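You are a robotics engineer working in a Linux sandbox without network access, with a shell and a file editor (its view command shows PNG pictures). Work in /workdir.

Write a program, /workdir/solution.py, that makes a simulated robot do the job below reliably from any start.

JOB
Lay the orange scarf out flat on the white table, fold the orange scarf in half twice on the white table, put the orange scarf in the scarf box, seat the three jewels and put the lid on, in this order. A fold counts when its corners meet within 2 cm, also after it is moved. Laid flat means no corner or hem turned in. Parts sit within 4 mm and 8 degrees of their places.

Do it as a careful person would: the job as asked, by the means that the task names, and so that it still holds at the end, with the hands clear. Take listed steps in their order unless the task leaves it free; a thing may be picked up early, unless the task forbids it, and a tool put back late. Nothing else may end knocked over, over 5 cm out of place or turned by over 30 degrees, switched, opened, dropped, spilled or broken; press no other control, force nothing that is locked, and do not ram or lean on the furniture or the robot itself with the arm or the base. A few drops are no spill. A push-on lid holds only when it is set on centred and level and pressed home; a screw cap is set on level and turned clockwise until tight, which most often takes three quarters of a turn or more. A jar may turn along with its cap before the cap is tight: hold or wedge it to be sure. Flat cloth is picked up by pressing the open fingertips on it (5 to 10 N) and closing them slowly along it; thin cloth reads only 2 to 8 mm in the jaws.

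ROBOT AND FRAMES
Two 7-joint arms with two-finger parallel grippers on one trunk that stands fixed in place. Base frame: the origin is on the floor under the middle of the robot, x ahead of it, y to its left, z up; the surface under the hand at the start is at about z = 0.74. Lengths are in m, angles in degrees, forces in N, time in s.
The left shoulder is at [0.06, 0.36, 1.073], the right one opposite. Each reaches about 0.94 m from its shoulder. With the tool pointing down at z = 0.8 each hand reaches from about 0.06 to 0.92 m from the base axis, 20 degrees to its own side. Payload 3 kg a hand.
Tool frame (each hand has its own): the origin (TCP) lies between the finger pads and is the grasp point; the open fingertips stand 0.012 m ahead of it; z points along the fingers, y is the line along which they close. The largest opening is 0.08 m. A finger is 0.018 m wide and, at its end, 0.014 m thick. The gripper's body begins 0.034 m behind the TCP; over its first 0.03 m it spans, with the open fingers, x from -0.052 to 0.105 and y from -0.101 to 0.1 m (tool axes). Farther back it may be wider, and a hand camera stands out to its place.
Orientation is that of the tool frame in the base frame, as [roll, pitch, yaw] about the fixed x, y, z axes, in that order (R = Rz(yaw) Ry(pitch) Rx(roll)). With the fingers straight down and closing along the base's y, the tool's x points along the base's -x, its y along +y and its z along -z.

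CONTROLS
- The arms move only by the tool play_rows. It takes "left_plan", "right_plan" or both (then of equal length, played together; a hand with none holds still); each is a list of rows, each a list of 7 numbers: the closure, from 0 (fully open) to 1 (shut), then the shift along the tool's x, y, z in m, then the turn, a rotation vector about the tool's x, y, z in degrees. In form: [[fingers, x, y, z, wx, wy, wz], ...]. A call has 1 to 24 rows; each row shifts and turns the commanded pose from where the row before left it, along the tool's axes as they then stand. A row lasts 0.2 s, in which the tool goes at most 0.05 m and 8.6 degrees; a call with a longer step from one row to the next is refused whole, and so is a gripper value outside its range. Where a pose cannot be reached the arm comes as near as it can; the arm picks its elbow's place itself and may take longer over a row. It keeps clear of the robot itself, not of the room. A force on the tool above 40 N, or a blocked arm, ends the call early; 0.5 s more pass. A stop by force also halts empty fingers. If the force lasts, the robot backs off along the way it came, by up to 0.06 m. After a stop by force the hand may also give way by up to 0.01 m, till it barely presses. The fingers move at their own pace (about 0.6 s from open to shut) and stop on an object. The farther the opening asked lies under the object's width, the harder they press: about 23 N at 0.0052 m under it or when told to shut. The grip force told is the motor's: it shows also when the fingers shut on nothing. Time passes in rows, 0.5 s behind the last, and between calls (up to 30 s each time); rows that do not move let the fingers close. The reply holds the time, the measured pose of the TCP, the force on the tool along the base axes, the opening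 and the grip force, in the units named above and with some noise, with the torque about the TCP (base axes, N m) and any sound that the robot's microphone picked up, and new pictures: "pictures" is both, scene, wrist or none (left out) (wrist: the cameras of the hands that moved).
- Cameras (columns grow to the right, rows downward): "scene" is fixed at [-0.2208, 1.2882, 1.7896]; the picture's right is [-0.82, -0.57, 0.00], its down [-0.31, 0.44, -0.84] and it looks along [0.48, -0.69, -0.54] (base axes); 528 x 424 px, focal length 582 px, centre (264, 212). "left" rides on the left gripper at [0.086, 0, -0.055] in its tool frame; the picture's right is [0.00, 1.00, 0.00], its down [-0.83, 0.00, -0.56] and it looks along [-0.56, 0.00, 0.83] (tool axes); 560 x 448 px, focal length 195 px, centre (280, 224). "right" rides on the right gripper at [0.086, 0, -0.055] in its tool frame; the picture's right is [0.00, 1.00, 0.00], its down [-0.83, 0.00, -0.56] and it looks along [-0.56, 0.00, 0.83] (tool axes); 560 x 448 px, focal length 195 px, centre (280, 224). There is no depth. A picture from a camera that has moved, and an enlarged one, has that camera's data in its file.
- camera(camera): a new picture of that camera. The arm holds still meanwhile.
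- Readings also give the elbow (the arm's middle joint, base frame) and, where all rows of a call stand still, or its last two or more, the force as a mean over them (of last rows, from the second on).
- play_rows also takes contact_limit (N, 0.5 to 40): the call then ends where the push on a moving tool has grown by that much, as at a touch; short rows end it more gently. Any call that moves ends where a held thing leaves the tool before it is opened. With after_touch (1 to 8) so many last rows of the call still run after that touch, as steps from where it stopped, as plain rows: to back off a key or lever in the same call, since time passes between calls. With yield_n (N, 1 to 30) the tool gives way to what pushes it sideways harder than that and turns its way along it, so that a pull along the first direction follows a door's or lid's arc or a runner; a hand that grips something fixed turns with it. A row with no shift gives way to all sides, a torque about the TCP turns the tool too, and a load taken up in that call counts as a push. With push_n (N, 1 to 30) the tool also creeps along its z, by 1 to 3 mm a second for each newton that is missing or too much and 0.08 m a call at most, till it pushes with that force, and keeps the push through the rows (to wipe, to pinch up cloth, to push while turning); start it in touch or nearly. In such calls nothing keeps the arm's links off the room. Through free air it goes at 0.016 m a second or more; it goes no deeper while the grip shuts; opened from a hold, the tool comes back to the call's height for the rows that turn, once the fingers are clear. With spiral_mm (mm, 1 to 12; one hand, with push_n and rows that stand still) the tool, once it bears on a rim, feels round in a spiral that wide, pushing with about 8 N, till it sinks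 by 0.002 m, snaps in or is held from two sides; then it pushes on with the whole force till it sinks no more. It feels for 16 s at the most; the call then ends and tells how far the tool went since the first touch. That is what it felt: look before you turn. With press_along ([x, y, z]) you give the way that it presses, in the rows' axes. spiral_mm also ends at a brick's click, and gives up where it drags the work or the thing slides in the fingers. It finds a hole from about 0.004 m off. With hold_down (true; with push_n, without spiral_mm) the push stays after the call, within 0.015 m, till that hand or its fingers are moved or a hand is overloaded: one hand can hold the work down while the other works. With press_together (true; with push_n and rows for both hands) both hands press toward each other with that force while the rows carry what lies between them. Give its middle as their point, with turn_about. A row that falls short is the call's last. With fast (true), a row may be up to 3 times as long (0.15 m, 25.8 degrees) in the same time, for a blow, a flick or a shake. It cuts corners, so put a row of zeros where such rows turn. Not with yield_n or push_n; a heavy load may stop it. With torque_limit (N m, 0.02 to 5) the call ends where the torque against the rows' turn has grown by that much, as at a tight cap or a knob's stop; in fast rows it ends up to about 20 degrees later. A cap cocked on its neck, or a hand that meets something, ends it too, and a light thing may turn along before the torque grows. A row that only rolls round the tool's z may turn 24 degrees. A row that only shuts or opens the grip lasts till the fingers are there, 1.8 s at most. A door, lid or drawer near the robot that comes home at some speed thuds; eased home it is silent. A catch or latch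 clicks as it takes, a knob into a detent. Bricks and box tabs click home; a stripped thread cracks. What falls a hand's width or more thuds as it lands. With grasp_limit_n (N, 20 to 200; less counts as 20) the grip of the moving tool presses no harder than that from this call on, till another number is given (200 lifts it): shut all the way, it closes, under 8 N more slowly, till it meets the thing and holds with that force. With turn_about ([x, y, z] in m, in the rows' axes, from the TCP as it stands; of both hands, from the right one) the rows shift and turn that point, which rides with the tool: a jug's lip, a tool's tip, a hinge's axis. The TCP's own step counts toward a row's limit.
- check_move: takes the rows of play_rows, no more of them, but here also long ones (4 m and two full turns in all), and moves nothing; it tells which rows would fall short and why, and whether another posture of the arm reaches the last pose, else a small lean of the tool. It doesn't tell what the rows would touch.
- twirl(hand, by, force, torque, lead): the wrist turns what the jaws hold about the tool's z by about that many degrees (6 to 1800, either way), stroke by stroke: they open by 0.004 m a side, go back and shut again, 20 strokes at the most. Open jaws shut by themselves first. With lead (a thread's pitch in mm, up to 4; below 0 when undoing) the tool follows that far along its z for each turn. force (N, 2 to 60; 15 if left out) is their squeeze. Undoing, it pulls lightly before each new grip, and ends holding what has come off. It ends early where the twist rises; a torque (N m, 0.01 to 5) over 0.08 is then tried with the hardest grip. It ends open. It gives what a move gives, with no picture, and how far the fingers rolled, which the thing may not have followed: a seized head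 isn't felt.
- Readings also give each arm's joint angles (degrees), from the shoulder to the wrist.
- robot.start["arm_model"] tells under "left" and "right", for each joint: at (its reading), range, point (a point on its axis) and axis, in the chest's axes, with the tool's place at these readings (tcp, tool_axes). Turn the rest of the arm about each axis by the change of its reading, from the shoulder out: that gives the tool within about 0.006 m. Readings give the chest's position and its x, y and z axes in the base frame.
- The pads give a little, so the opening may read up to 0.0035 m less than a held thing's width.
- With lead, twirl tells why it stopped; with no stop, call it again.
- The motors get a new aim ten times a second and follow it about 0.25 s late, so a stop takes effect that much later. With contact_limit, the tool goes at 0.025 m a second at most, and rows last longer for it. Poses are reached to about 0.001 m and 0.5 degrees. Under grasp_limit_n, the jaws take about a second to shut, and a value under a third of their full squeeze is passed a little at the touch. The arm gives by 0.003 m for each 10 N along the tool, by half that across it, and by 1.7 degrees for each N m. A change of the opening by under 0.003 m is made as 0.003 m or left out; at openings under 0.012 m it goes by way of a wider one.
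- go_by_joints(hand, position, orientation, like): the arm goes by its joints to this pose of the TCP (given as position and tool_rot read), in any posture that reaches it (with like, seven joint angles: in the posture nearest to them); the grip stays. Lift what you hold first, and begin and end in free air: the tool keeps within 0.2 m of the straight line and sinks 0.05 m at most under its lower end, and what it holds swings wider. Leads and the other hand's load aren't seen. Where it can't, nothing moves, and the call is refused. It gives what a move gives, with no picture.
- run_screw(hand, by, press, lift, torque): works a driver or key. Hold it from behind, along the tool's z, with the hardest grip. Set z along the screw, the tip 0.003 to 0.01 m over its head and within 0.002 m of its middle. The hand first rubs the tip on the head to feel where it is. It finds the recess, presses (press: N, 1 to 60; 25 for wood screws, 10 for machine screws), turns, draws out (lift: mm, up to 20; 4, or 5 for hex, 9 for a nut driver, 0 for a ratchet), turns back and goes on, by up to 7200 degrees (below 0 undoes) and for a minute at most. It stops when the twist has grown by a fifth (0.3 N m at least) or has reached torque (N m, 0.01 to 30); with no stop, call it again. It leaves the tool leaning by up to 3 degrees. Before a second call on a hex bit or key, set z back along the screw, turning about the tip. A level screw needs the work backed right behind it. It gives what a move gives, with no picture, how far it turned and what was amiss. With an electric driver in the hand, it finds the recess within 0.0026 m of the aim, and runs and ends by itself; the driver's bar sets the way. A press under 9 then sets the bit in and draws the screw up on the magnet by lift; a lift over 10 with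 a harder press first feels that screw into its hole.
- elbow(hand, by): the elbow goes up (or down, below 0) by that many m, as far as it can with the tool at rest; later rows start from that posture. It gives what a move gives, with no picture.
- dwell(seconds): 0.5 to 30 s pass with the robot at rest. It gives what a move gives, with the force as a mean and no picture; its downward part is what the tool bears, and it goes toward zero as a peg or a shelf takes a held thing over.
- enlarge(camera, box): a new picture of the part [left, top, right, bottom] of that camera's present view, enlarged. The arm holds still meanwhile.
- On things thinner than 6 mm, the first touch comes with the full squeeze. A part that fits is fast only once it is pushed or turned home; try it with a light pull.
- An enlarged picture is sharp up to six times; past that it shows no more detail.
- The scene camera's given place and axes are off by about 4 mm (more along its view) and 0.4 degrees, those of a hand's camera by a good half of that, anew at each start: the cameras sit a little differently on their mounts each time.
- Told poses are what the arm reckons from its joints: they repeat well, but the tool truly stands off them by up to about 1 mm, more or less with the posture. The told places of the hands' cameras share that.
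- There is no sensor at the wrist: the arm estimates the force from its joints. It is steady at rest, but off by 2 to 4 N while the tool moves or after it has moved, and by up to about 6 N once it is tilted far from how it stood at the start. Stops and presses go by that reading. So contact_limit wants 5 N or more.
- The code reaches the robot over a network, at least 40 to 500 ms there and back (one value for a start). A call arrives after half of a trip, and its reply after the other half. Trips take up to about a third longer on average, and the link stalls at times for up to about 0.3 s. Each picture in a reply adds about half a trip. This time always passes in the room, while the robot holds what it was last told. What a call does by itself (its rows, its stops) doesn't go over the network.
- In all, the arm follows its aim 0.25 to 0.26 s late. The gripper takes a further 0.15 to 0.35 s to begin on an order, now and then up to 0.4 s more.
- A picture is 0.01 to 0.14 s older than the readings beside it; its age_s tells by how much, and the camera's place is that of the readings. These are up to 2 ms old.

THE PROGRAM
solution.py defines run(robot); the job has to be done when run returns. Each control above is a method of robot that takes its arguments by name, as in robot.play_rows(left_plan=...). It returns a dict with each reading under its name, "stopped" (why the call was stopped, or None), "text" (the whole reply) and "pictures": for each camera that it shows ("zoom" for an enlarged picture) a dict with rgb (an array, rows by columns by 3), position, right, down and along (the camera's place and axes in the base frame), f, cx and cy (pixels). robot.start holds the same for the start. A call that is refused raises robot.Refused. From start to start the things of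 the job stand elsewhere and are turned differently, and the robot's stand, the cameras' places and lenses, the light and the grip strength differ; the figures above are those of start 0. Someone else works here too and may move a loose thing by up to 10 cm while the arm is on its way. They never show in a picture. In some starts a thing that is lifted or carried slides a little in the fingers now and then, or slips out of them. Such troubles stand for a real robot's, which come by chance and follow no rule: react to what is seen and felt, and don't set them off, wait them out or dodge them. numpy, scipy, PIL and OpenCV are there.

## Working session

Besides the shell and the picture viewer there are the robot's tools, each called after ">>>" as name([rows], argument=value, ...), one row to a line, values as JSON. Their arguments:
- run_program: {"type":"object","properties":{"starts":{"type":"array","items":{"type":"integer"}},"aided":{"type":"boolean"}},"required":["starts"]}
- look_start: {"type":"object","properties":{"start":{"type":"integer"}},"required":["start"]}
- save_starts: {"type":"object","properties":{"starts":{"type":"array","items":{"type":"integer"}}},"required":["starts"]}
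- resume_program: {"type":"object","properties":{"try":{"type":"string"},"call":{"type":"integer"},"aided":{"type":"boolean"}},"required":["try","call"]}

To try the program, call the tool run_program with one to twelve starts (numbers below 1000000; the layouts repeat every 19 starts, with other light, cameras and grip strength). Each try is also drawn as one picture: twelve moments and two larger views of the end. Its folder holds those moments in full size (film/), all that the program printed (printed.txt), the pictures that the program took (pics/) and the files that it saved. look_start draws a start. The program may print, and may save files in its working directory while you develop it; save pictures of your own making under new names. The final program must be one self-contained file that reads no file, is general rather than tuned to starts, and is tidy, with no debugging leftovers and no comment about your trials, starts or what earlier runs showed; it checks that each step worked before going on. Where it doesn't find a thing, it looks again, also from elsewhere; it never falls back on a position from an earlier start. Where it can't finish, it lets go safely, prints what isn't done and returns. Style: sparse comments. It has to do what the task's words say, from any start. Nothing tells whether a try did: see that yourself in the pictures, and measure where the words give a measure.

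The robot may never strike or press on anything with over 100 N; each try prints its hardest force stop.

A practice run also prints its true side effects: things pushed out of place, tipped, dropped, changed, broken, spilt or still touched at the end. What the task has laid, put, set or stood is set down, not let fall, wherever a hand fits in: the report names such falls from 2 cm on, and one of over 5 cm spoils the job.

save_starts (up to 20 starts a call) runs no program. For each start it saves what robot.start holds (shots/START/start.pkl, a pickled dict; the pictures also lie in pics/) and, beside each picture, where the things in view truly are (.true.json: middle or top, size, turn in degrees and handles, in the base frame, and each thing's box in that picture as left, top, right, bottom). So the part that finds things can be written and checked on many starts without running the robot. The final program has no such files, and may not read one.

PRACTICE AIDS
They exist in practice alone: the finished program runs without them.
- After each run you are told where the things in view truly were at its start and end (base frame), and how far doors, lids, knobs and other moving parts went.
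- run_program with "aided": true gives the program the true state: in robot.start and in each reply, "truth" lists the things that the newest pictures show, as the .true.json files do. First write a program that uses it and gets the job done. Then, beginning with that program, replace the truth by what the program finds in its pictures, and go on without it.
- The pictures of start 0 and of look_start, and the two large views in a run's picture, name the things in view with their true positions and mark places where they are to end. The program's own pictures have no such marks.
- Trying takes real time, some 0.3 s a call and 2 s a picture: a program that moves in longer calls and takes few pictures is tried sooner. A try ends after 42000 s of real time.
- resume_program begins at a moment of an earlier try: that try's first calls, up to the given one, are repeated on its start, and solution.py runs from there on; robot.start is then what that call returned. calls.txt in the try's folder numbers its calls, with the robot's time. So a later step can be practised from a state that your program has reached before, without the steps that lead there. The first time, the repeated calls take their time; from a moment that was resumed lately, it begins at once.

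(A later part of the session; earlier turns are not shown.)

View /workdir/pics/a.png

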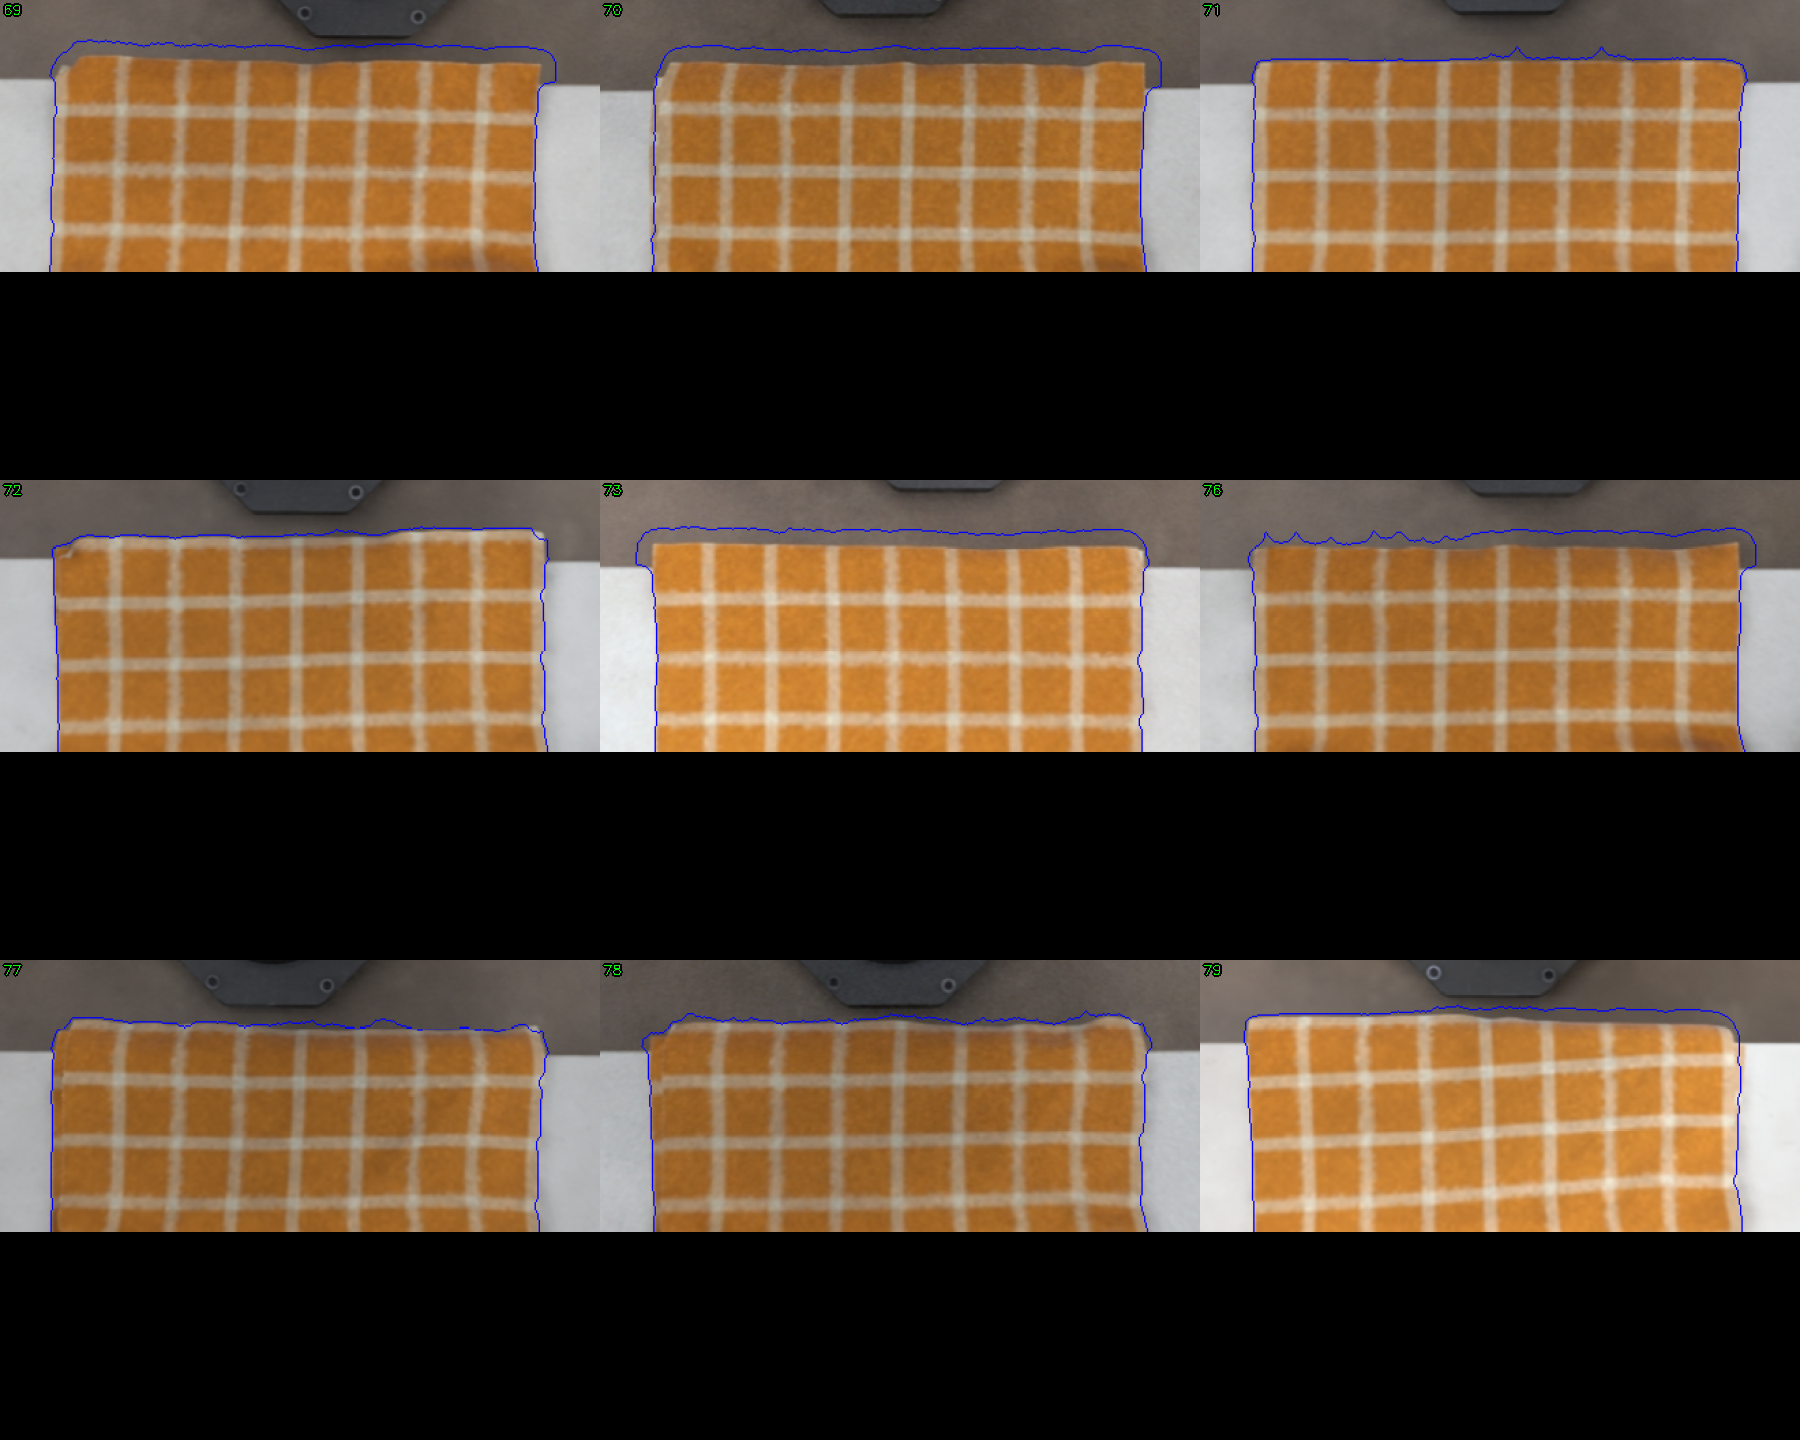

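```bash
cd /workdir && ls && wc -l src/* && cat build.sh && cat src/a_base.py
```

```text
__pycache__
build.sh
dev
exp
old
pics
runs
shots
solution.py
src
start0
  381 src/a_base.py
  168 src/b_rig.py
  388 src/c_table.py
  417 src/d_scarf.py
   34 src/dev.py
 1388 total
#!/bin/bash
cd /workdir
cat src/a_base.py src/dev.py src/b_rig.py src/c_table.py src/d_scarf.py $(ls src/e_*.py 2>/dev/null) > /tmp/full.py
if [ "$1" = final ]; then cat src/a_base.py src/b_rig.py src/c_table.py src/d_scarf.py $(ls src/e_*.py 2>/dev/null) | grep -v '#D$' > solution.py; else cp /tmp/full.py solution.py; fi
python3 -m py_compile solution.py && wc -l solution.py
"""Lays the scarf flat, folds it twice, packs it with the three jewels and closes the box."""
import cv2
import numpy as np
from scipy import ndimage
from scipy.optimize import least_squares
from scipy.spatial import cKDTree
from scipy.spatial.transform import Rotation
from scipy.stats import theilslopes

HANDS = ('left', 'right')
SIDE = {'left': 1, 'right': -1}
OTHER = {'left': 'right', 'right': 'left'}
OPEN = 0.08
TIP = 0.012
CAMERA_OFFSET = 0.086
REACH = 0.785
WIDE, FULL = (105, 0, 455, 280), (0, 0, 560, 448)
CARRY = 0.062

TABLE = 0.74
TABLE_SIZE = (0.51, 1.28)
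SCARF = 0.35
BOX_SIZE, BOX_TOP = np.array([0.222, 0.278]), TABLE + 0.046
LID_SIZE, LID_TOP = np.array([0.231, 0.287]), TABLE + 0.020
INSERT_TOP = TABLE + 0.029
INSIDE, INSIDE_SIZE, BOX_FLOOR = (0.0, -0.028), (0.212, 0.212), TABLE + 0.004
POCKETS = {'ring': (-0.068, 0.108), 'round brooch': (0.0, 0.108), 'square brooch': (0.068, 0.108)}
WIDTH = {'ring': 0.029, 'round brooch': 0.040, 'square brooch': 0.028, 'lid': 0.025}
HEIGHT = {'ring': 0.024, 'round brooch': 0.018, 'square brooch': 0.017, 'lid': 0.043}
DEPTH = {'ring': 0.013, 'round brooch': 0.008, 'square brooch': 0.008, 'lid': 0.018}


class Trouble(Exception):
    """A step did not work out."""


# ---------------------------------------------------------------- geometry

def unit(v):
    return np.asarray(v, float) / np.linalg.norm(v)


def heading(v):
    return float(np.degrees(np.arctan2(v[1], v[0])))


def toward(yaw):
    return np.array([np.cos(np.radians(yaw)), np.sin(np.radians(yaw))])


def span(p, q):
    return np.linalg.norm(np.asarray(p)[..., :2] - np.asarray(q)[..., :2], axis=-1)


def nearest(angle, to, period=360):
    return to + (angle - to + period / 2) % period - period / 2


def raised(xy, z):
    xy = np.asarray(xy, float)
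    return np.concatenate([xy, np.broadcast_to(z, xy.shape[:-1])[..., None]], -1)


def shoulder(hand):
    return np.array([0.06, 0.36 * SIDE[hand]])


def reaches(hand, xy, beyond=0.0):
    """Whether a hand gets to a place on the table with its fingers down; tilted, it gets a little beyond."""
    return span(xy, shoulder(hand)) < REACH + beyond


def easy_yaw(hand, xy):
    """The yaw at which the wrist is in the middle of its range."""
    return heading(np.asarray(xy)[:2] - shoulder(hand)) - 45 * SIDE[hand]


def tool_axes(pose):
    return Rotation.from_euler('ZXY', [pose[3], pose[5], 180 - pose[4]], degrees=True).as_matrix()


def within_reach(hand, xy, z, yaw, lean=0.0):
    """A pose whose fingers point outward just as far as the arm needs to get there."""
    away = toward(heading(np.asarray(xy) - shoulder(hand)) - yaw)
    for tilt in range(0, 44, 2):
        pose = np.array([*xy, z, yaw, lean + tilt * away[0], tilt * away[1]])
        fingers = tool_axes(pose)[:, 2]
        wrist = pose[:3] - 0.21 * fingers - raised(shoulder(hand), 1.073)
        if np.hypot(wrist @ fingers, np.linalg.norm(np.cross(wrist, fingers)) - 0.088) < 0.7:
            break
    return dict(xy=xy, z=z, yaw=yaw, lean=pose[4], roll=pose[5])


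class Frame:
    """A place and a turn on the table."""

    def __init__(self, xy, yaw=0.0):
        self.xy, self.yaw = np.array(xy[:2], float), float(yaw)
        self.axes = np.array([toward(yaw), toward(yaw + 90)])

    def at(self, a, b):
        return self.xy + np.stack(np.broadcast_arrays(a, b), -1) @ self.axes

    def local(self, points):
        return (np.asarray(points)[..., :2] - self.xy) @ self.axes.T

    def distance(self, points, size):
        beyond = np.abs(self.local(points)) - np.asarray(size) / 2
        return np.linalg.norm(np.maximum(beyond, 0), axis=-1) + np.minimum(beyond.max(-1), 0)

    def border(self, size):
        along, end = np.linspace(-0.5, 0.5, 25), np.full(25, 0.5)
        return self.at(np.r_[along, along, end, -end] * size[0], np.r_[end, -end, along, along] * size[1])

    def grid(self, size, step):
        a, b = (np.arange(-s / 2, s / 2, step) + step / 2 for s in size)
        return self.at(a[:, None], b[None, :])


def rectangle(points, yaw=None):
    """The smallest rectangle round the points: its first axis is the one nearest yaw, or the short one."""
    centre, size, angle = cv2.minAreaRect((points * 1000).astype(np.float32))
    size = np.array(size) / 1000
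    swap = size[0] > size[1] if yaw is None else abs(nearest(angle, yaw, 180) - yaw) > 45
    if swap:
        size, angle = size[::-1], angle + 90
    return Frame(np.array(centre) / 1000, nearest(angle, yaw or 0, 180)), size


# ---------------------------------------------------------------- vision

class View:
    """A picture with its camera, and with the table's colour made neutral."""

    def __init__(self, picture, white, mount):
        self.rgb = cv2.GaussianBlur((picture['rgb'] / white).astype(np.float32), (0, 0), 0.7)
        self.focal = picture['f']
        self.centre = np.array([picture['cx'], picture['cy']]) - 0.5
        self.told = (np.array(picture['position'], float),
                     np.array([picture['right'], picture['down'], picture['along']], float).T)
        self.set_mount(mount)

    def set_mount(self, mount):
        origin, axes = self.told
        self.origin = origin + axes @ mount[:3]
        self.axes = axes @ Rotation.from_rotvec(mount[3:]).as_matrix()

    def pixel(self, points):
        local = (points - self.origin) @ self.axes
        return self.centre + self.focal * local[..., :2] / np.maximum(local[..., 2:], 1e-4)

    def ray(self, pixels):
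        return raised((pixels - self.centre) / self.focal, 1.0) @ self.axes.T

    def on_level(self, pixels, z):
        ray = self.ray(pixels)
        return self.origin[:2] + ray[..., :2] * ((z - self.origin[2]) / ray[..., 2])[..., None]

    def sample(self, points):
        """The colours at a grid of points; black where they are out of view."""
        pixels = np.clip(self.pixel(points), -9, 9999).astype(np.float32)
        return cv2.remap(self.rgb, pixels[..., 0], pixels[..., 1], cv2.INTER_LINEAR)


def table_white(picture):
    """The colour cast of a picture from above, read off the table top."""
    view = View(picture, np.ones(3), np.zeros(6))
    pixels = view.sample(raised(Frame((0.63, 0.7 * view.origin[1])).grid((0.38, 0.6), 0.004), TABLE)).reshape(-1, 3)
    pale = pixels[(pixels.min(1) > 0.64 * pixels.max(1)) & (pixels.max(1) < 252)]
    return np.median(pale / pale[:, :1], 0)


class Colours:
    """Colour classes of a white-balanced picture."""

    def __init__(self, rgb):
        red, green, blue = np.moveaxis(rgb + 2.0, -1, 0)
        self.seen = rgb.sum(-1) > 0
        self.warmth = warmth = 1 - blue / red
        hue = (green - blue) / np.maximum(red - blue, 1)
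        lit = red > 22
        yellow = np.interp(red, (235, 254), (0.57, 0.67))  # overexposed orange looks yellower
        self.orange = lit & (warmth > 0.4) & (hue > 0.3) & (hue < yellow)
        self.bleached = (red > 248) & (warmth > 0.28) & (hue > 0.3) & (hue < 0.8)
        self.gold = lit & (warmth > 0.42) & (hue >= yellow + 0.02) & (hue < 0.9)
        self.red = lit & (green < 0.82 * red) & (abs(blue - green) < 0.22 * (red - green))
        self.pink = (red > 130) & (green > 0.6 * red) & (green < 0.88 * red) & (blue > green)
        self.teal = (green > 1.4 * red) & (green > 45)
        self.purple = (green < 0.8 * red) & (blue - green > 0.35 * (red - green))
        self.warm = (warmth > 0.15) & (hue > 0.25) & (hue < 0.9)


def disc(radius):
    return cv2.getStructuringElement(cv2.MORPH_ELLIPSE, (2 * max(1, round(radius)) + 1,) * 2)


def morph(mask, operation, radius):
    return cv2.morphologyEx(mask.astype(np.uint8), operation, disc(radius)).astype(bool)


def blobs(mask, least):
    """The connected parts of a mask that have at least so many cells, the largest first."""
    labels, _ = ndimage.label(mask)
    sizes = np.bincount(labels.ravel())[1:]
    return [labels == i + 1 for i in np.argsort(-sizes) if sizes[i] >= least]


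def convex(mask):
    hull = cv2.convexHull(cv2.findNonZero(mask.astype(np.uint8)))
    return cv2.fillConvexPoly(np.zeros(mask.shape, np.uint8), hull, 1).astype(bool)


def cloth_mask(rgb, step):
    colours = Colours(rgb)
    core = morph(colours.orange | colours.bleached, cv2.MORPH_OPEN, 0.002 / step)
    parts = blobs(morph(core, cv2.MORPH_CLOSE, 0.009 / step), 4e-4 / step ** 2)
    body = max(parts, key=lambda part: (part & colours.orange).sum(), default=np.zeros_like(core))
    if (body & colours.orange).sum() < 3e-4 / step ** 2:
        return np.zeros_like(core)
    fringe = morph(body, cv2.MORPH_DILATE, 0.012 / step) & colours.warm
    jewel = morph(colours.gold & (colours.warmth > 0.5) & ~colours.bleached, cv2.MORPH_OPEN, 0.001 / step)
    mask = morph((body & core) | (fringe & ~jewel), cv2.MORPH_OPEN, 0.001 / step)
    return ndimage.binary_fill_holes(blobs(morph(mask, cv2.MORPH_CLOSE, 0.008 / step), 1)[0])


def table_border(view, frame, width, depth):
    """How far along the frame's first axis the bright table top begins."""
    grid = frame.grid((depth, width), 0.001)
    rgb = view.sample(raised(grid, TABLE))
    light = rgb.min(-1)
    rise = np.where((rgb[6:, :, 0] > 0) & (rgb[:-6, :, 0] > 0), light[6:] - light[:-6], 0)
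    profile = np.median(rise, 1)
    if profile.max() < 20:
        raise Trouble('the edge of the table was not seen')
    return frame.local(grid[3:-3, 0][profile > 0.7 * profile.max()])[:, 0].mean()


def rim_pixels(view, frame, size, top, reach):
    """Pixels on the outline of a purple cuboid, with the side and the height of each."""
    found = []
    blur = 14
    step = 2.5 * np.linalg.norm(raised(frame.xy, top) - view.origin) / view.focal / (blur - 2)
    inward = np.arange(reach + blur * step, -reach - blur * step, -step)
    for axis in (0, 1):
        for sign in (-1, 1):
            wall_shows = sign * frame.local(view.origin)[axis] > size[axis] / 2
            z = TABLE if wall_shows else top
            across = sign * (size[axis] / 2 + inward)[None, :]
            along = np.linspace(-0.42, 0.42, 28)[:, None] * size[1 - axis]
            points = raised(frame.at(*((across, along) if axis == 0 else (along, across))), z)
            rgb = view.sample(points)
            colours = Colours(rgb)
            for line, green, purple, seen in zip(points, rgb[..., 1], colours.purple, colours.seen):
                first = np.argmax(purple)
                if not blur < first < len(line) - blur or not seen[first - blur:first + blur + 1].all():
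                    continue
                drop = np.maximum(-np.diff(green[first - blur:first + blur + 1]), 0) ** 2
                if green[first - blur] > 1.3 * green[first + blur]:
                    edge = first - blur + 0.5 + drop @ np.arange(len(drop)) / drop.sum()
                    found.append([*view.pixel(line[0] + edge * (line[1] - line[0])), z, axis, sign])
    return np.array(found).reshape(-1, 5)


def rim_errors(view, rim, frame, size):
    axis = rim[:, 3].astype(int)
    local = frame.local(view.on_level(rim[:, :2], rim[:, 2]))
    return rim[:, 4] * local[np.arange(len(rim)), axis] - size[axis] / 2


def fit_cuboid(view, frame, size, top):
    """Refines the place of the box or the lid on its outline; None if the outline does not fit."""
    for reach in (0.04, 0.015, 0.008):
        rim = rim_pixels(view, frame, size, top, reach)
        if min((rim[:, 3] == axis).sum() for axis in (0, 1)) < 16:
            return None
        fit = least_squares(lambda v: rim_errors(view, rim, Frame(v, v[2]), size), [*frame.xy, frame.yaw],
                            loss='soft_l1', f_scale=0.002, x_scale=[1, 1, 400])
        frame = Frame(fit.x, fit.x[2])
    return frame if np.median(np.abs(fit.fun)) < 0.004 and len(rim) > 50 else None


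def find_cuboids(view, area):
    """The box and the lid among the purple things on the table."""
    step, found = 0.003, {}
    grid = area.grid(TABLE_SIZE, step)
    purple = Colours(view.sample(raised(grid, TABLE + 0.03))).purple
    purple = sum(blobs(purple, 12), np.zeros_like(purple))
    for group in blobs(morph(purple, cv2.MORPH_DILATE, 0.03 / step), 0.02 / step ** 2):
        blob = group & purple
        frame, size = rectangle(grid[blob])
        if np.abs(size - LID_SIZE).max() > 0.05:
            continue
        solid = blob.sum() * step ** 2 > 0.55 * size.prod()
        frame = fit_cuboid(view, frame, *((LID_SIZE, LID_TOP) if solid else (BOX_SIZE, BOX_TOP)))
        if frame:
            found['lid' if solid else 'box'] = frame
    return found


def turned_to_insert(view, box):
    """The box's frame with its second axis toward the insert."""
    def warmth(end):
        strip = Frame(box.at(0, end * 0.1), box.yaw).grid((0.16, 0.04), 0.003)
        colours = Colours(view.sample(raised(strip, INSERT_TOP)))
        return np.median(colours.warmth[~colours.purple])
    return box if warmth(1) > warmth(-1) else Frame(box.xy, box.yaw + 180)


def find_jewels(view, grid, step, floor=TABLE, allowed=True):
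    """The jewels that show on a grid over the table, as the points that each covers."""
    colours = Colours(view.sample(raised(grid, floor + 0.016)))
    found = {}

    def take(name, mask, least, most):
        mask = mask & allowed
        for group in blobs(morph(mask, cv2.MORPH_DILATE, 0.004 / step), least / step ** 2):
            blob = convex(group & mask)
            if least < blob.sum() * step ** 2 < most and (group & mask).sum() > 0.2 * blob.sum():
                found[name] = grid[blob]
                return

    red = morph((colours.red | colours.pink) & allowed, cv2.MORPH_OPEN, 0.002 / step)
    cloth = morph(colours.orange, cv2.MORPH_OPEN, 0.004 / step)
    take('round brooch', morph(colours.teal, cv2.MORPH_OPEN, 0.002 / step), 3e-4, 16e-4)
    take('square brooch', red, 2e-4, 9e-4)
    take('ring', colours.gold & ~morph(red, cv2.MORPH_DILATE, 0.016 / step) & ~morph(cloth, cv2.MORPH_CLOSE, 0.008 / step),
         3.5e-4, 16e-4)
    return found


def sharpness(points, tip, radius):
    """The share of a disc round the tip that the cloth covers: a quarter at a flat corner."""
    return (span(points, tip) < radius).sum() * 1e-6 / (np.pi * radius ** 2)


def inward(points, tip):
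    return unit(points[span(points, tip) < 0.05].mean(0) - tip)


class Sheet:
    """The scarf from above: its points a millimetre apart, and the four straight sides that fit its outline."""

    CORNERS = NEAR_LEFT, NEAR_RIGHT, FAR_RIGHT, FAR_LEFT = (-1, 1), (-1, -1), (1, -1), (1, 1)

    def __init__(self, points):
        self.points = points
        self.frame, self.size = rectangle(points, 0)
        self.area = len(points) * 1e-6
        local = self.frame.local(points)
        sides = {(axis, sign): self.fit_side(local, axis, sign) for axis in (0, 1) for sign in (-1, 1)}
        self.corner, self.tip, self.missing = {}, {}, {}
        for key in self.CORNERS:
            (a, b), (c, d) = sides[0, key[0]], sides[1, key[1]]
            self.corner[key] = self.frame.at(*np.linalg.lstsq([[1, -a], [-c, 1]], [b, d], rcond=None)[0])
            self.tip[key] = points[np.argmax(local @ key)]
            self.missing[key] = span(points, self.corner[key]).min()
        self.sides = np.array([span(self.corner[key], self.corner[self.CORNERS[i - 3]]) for i, key in enumerate(self.CORNERS)])

    def fit_side(self, local, axis, sign):
        places = np.linspace(-0.38, 0.38, 15) * self.size[1 - axis]
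        outmost = [sign * (sign * local[np.abs(local[:, 1 - axis] - place) < 0.002, axis]).max(initial=-1) for place in places]
        return theilslopes(outmost, places)[:2]

    def midway(self, axis, sign, inset):
        """The point halfway along one of the sides, so far inside it."""
        local = self.frame.local(self.points)
        out, along = local[:, axis] * sign, local[:, 1 - axis]
        strip = along[np.abs(out - out.max() + 0.05) < 0.015]
        half = (strip.min() + strip.max()) / 2
        depth = sign * (out[np.abs(along - half) < 0.01].max(initial=0) - inset)
        return self.frame.at(*((depth, half) if axis == 0 else (half, depth)))

    def matches(self, size, slack):
        """Whether the near, right, far and left side are as long as those of a rectangle, with all its corners there."""
        return (np.abs(self.sides - np.tile(size[::-1], 2)).max() < slack and max(self.missing.values()) < slack
                and self.area > (1 - 3 * slack) * np.prod(size))

    def has_near_hem(self, slack):
        ends = self.tip[self.NEAR_LEFT], self.tip[self.NEAR_RIGHT]
        return (self.area > 0.6 * SCARF ** 2 and -slack < span(*ends) - SCARF < 0.02 and abs(heading(ends[0] - ends[1]) - 90) < 25
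                and cKDTree(self.points[::7]).query(np.linspace(*ends, 30))[0].max() < 0.015)
```

```bash
cd /workdir && cat src/b_rig.py src/dev.py
```

```text
# ---------------------------------------------------------------- arms

class Rig:
    """Moves the hands and takes pictures.

    A pose is x, y, z, yaw, lean, roll and the gap of the jaws. With the three angles at zero the
    fingers point down and the camera is on the robot's side; lean tips the hand over its camera.
    """

    KEYS = ('x', 'y', 'z', 'yaw', 'lean', 'roll', 'gap')

    def __init__(self, robot):
        self.robot = robot
        self.pose, self.axes, self.width, self.joints, self.white = {}, {}, {}, {}, {}
        self.mount = {hand: np.zeros(6) for hand in HANDS}
        self.read(robot.start)
        if not self.pose: self.read(robot.dwell(seconds=0.5))  #D
        self.gap = dict(self.width)
        self.gap = {h: 0 if w < 0.01 else w for h, w in self.width.items()}  #D

    def read(self, reply):
        D.reply(reply)  #D
        for hand in HANDS:
            if hand + '_position' not in reply: continue  #D
            position = np.array(reply[hand + '_position'], float)
            turn = Rotation.from_euler('xyz', reply[hand + '_tool_rot'], degrees=True)
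            yaw, roll, pitch = turn.as_euler('ZXY', degrees=True)
            before = self.pose[hand][3] if hand in self.pose else easy_yaw(hand, position)
            self.pose[hand] = np.array([*position, nearest(yaw, before), 180 - pitch % 360, roll])
            self.axes[hand] = turn.as_matrix()
            self.width[hand], self.joints[hand] = reply[hand + '_grip_width'], reply[hand + '_joint angles']
        return reply

    def changed(self, pose, target):
        pose = pose.copy()
        for key, value in target.items():
            pose[slice(2) if key == 'xy' else self.KEYS.index(key)] = value
        return pose

    def plan(self, legs):
        hands = [hand for hand in HANDS if any(hand in leg for leg in legs)]
        now = {hand: np.append(self.pose[hand], self.gap[hand]) for hand in hands}
        axes = dict(self.axes)
        rows, poses = {hand: [] for hand in hands}, {hand: [] for hand in hands}
        for leg in legs:
            change, count = {}, leg.get('rows', 1)
            for hand in hands:
                change[hand] = move = self.changed(now[hand], leg.get(hand, {})) - now[hand]
                count = max(count, np.linalg.norm(move[:3]) / leg.get('step', 0.048),
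                            np.hypot(abs(move[3]) + abs(move[5]), move[4]) / 8.3)
            count = int(np.ceil(count - 1e-6))
            for hand in hands:
                for _ in range(count):
                    now[hand] = now[hand] + change[hand] / count
                    turned = tool_axes(now[hand])
                    shift = axes[hand].T @ change[hand][:3] / count
                    turn = Rotation.from_matrix(axes[hand].T @ turned).as_rotvec(degrees=True)
                    rows[hand].append([float(v) for v in (np.clip(1 - now[hand][6] / OPEN, 0, 1), *shift, *turn)])
                    poses[hand].append(now[hand])
                    axes[hand] = turned
        return rows, poses

    def send(self, rows, goals, **options):
        try:
            reply = self.robot.play_rows(**{f'{hand}_plan': plan for hand, plan in rows.items()}, **options)
        except self.robot.Refused as refusal:
            raise Trouble(f'a move was refused ({refusal})') from refusal
        for hand, goal in goals.items():
            self.pose[hand][3] = (self.pose[hand][3] + goal[3]) / 2  # the yaw is counted on through a half turn
            self.gap[hand] = round(max(goal[6], 0.0), 5)
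        return self.read(reply)['stopped']

    def off_by(self, goals):
        errors = np.abs([self.pose[hand] - goal[:6] for hand, goal in goals.items()])
        return max(errors[:, :3].max(), errors[:, 3:].max() / 400)

    def play(self, *legs, **options):
        """Plays legs of the form {hand: {key: value}, 'step': m a row, 'rows': at least so many}.

        With options a stop is an outcome and is returned; without, a stop or a missed pose is a Trouble.
        """
        rows, poses = self.plan(legs)
        total = len(next(iter(rows.values())))
        for first in range(0, total, 24):
            last = min(first + 24, total) - 1
            goals = {hand: poses[hand][last] for hand in rows}
            stopped = self.send({hand: plan[first:last + 1] for hand, plan in rows.items()}, goals, **options)
            if not stopped and 'push_n' not in options and 0.008 < self.off_by(goals) < 0.04:
                rest, _ = self.plan([{hand: dict(zip(self.KEYS, goal)) for hand, goal in goals.items()}])
                stopped = self.send(rest, goals, **options)
            if stopped and options:
                return stopped
            if stopped:
                raise Trouble(stopped)
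            if 'push_n' not in options and self.off_by(goals) > 0.012:
                raise Trouble('a hand did not reach its pose')
        return None

    def go(self, hand, **target):
        self.play({hand: target})

    def rise(self, hand, z):
        if self.pose[hand][2] < z - 0.005:
            self.go(hand, z=z)

    def swing(self, hand, like, **target):
        """Takes a hand by its joints through the air to a pose, in the posture nearest the given one."""
        goal = self.changed(np.append(self.pose[hand], self.gap[hand]), target)
        turn = Rotation.from_matrix(tool_axes(goal)).as_euler('xyz', degrees=True)
        before = self.joints[hand]  #D
        try:
            reply = self.robot.go_by_joints(hand=hand, position=goal[:3].tolist(), orientation=turn.tolist(),
                                            like=[float(angle) for angle in like])
        except self.robot.Refused as refusal:
            raise Trouble(f'the {hand} arm could not change its posture ({refusal})') from refusal
        self.pose[hand][3] = goal[3]
        if self.read(reply)['stopped']:
            raise Trouble(reply['stopped'])
        D.log('swing', hand, np.array(before).astype(int), np.array(self.joints[hand]).astype(int))  #D

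    def twisted(self, hand):
        """Whether the elbow has swung far round or the wrist has flipped over."""
        joints = self.joints[hand]
        return abs(joints[0] + SIDE[hand] * heading(self.pose[hand][:2] - shoulder(hand))) > 70 or abs(joints[4]) > 80

    def untwist(self, hand):
        """Brings an arm with an empty hand back to its ordinary posture, high over the table's edge."""
        if not self.twisted(hand):
            return
        x, y, z = self.pose[hand][:3]
        try:
            self.play(*[{hand: leg} for leg in (dict(z=0.87), dict(x=max(x, 0.5), z=0.96)) if leg['z'] > z] or [{hand: {}}])
        except Trouble:
            if self.pose[hand][2] < 0.87:
                raise
        self.swing(hand, [0, 0, 0, 140, 0, 55, 0], xy=(0.52, 0.34 * SIDE[hand]), z=1.05, yaw=0, lean=0, roll=0)

    def travel(self, hand, xy, z, yaw, gap=OPEN):
        """Takes an empty hand over the things on the table to a pose."""
        self.untwist(hand)
        legs = [{hand: dict(z=0.87)}] if self.pose[hand][2] < 0.86 else []
        self.play(*legs, {hand: dict(within_reach(hand, xy, z, yaw), gap=gap)})

    def park(self, *hands):
        for hand in hands:
            self.untwist(hand)
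        goal = {hand: dict(xy=(0.36, 0.6 * SIDE[hand]), z=1.05, yaw=0, lean=0, roll=0, gap=OPEN) for hand in hands
                if span(self.pose[hand], (0.36, 0.6 * SIDE[hand])) > 0.02}
        low = {hand: dict(z=0.9) for hand in goal if self.pose[hand][2] < 0.87}
        if goal:
            self.play(*([low] if low else []), goal)

    def look(self, hand, box=WIDE, around=None, radius=0.0):
        """An enlarged picture of a part of the hand camera's view, or of a ball round a point."""
        if around is not None:
            local = self.axes[hand].T @ (around - self.pose[hand][:3]) - (CAMERA_OFFSET, 0, -0.055)
            right, down, along = local[1], local @ (-0.83, 0, -0.56), local @ (-0.56, 0, 0.83)
            half = np.clip(230 * radius / along, 40, 224) * np.array([1.25, 1.0])
            middle = np.clip(np.array([280, 224]) + 195 * np.array([right, down]) / along, half, (560, 448) - half)
            box = (*(middle - half), *(middle + half))
        picture = self.robot.enlarge(camera=hand, box=[int(v) for v in box])
        D.picture(picture, hand, self)  #D
        picture = picture['pictures']['zoom']
        if hand not in self.white:
            self.white[hand] = table_white(picture)
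        return View(picture, self.white[hand], self.mount[hand])


import os, pickle, sys, time  #D
class Dev:  #D
    def __init__(s):  #D
        s.truth, s.t, s.pics, s.cap = {}, 0, [], 125  #D
        try: s.start = int(os.getcwd().split('start')[-1])  #D
        except ValueError: s.start = 0  #D
        s.var = s.start // 19; s.t0 = time.time()  #D
    def log(s, *a):  #D
        f = lambda v: np.round(v, 4).tolist() if isinstance(v, (np.ndarray, float, np.floating)) else v  #D
        print(f'{s.t:5.0f}|{(time.time() - s.t0) / 60:.0f}', *map(f, a), file=open('log.txt', 'a'))  #D
    def reply(s, r):  #D
        s.t = r.get('clock', s.t); s.last = r  #D
        if time.time() - s.t0 > s.cap * 60: s.cap = 1e9; s.log('CAP'); raise SystemExit  #D
        if r.get('truth'): s.truth = {**s.truth, **{t['name']: t for t in r['truth']}}  #D
        ex = [x[:170] for x in r.get('text', '').split('\n') if not x.startswith(('left_', 'right_', 'chest', 'clock', 'left joints allow', 'right joints allow', 'stops so far')) and 'changed by as much as was asked' not in x]  #D
        if ex and s.t and 'zoom' not in r.get('pictures', {}): s.log('   TEXT', ex)  #D
    def picture(s, r, hand, rig):  #D
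        s.reply(r)  #D
        s.pics.append(dict(pic=r['pictures']['zoom'], tag=sys._getframe(2).f_code.co_name, hand=hand, t=s.t, truth=s.truth, pose=dict(rig.pose), mount=rig.mount[hand], white=rig.white.get(hand)))  #D
        pickle.dump(s.pics[-1], open('log.pkl', 'ab'))  #D
    def cloth(s, tag, *a):  #D
        t = s.truth.get('orange scarf', {}); c = np.array(t.get('own_corners', [[0, 0, 0]] * 4))  #D
        d = sorted(int(1000 * np.linalg.norm(c[i] - c[j])) for i in range(4) for j in range(i))  #D
        s.log(tag, *a, 'T', str(t.get('own_corners')).replace(' ', '').replace('0.', '.'), t.get('lies_open'), 'd', str(d).replace(' ', ''))  #D
    def trouble(s, trouble, rig):  #D
        import traceback; s.log('TROUBLE', trouble, [f.name for f in traceback.extract_tb(sys.exc_info()[2])], {h: p.round(3).tolist() for h, p in rig.pose.items()}, rig.width)  #D
    def true(s, name):  #D
        t = s.truth.get({'ring': 'scarf ring', 'box': 'scarf box', 'lid': 'scarf box lid'}.get(name, name), {})  #D
        return t.get('centre'), t.get('yaw'), t.get('tilt')  #D
D = Dev()  #D
def print(*a, _p=print, **k):  #D
    _p(*a, **{'file': open('log.txt', 'a'), **k})  #D
```

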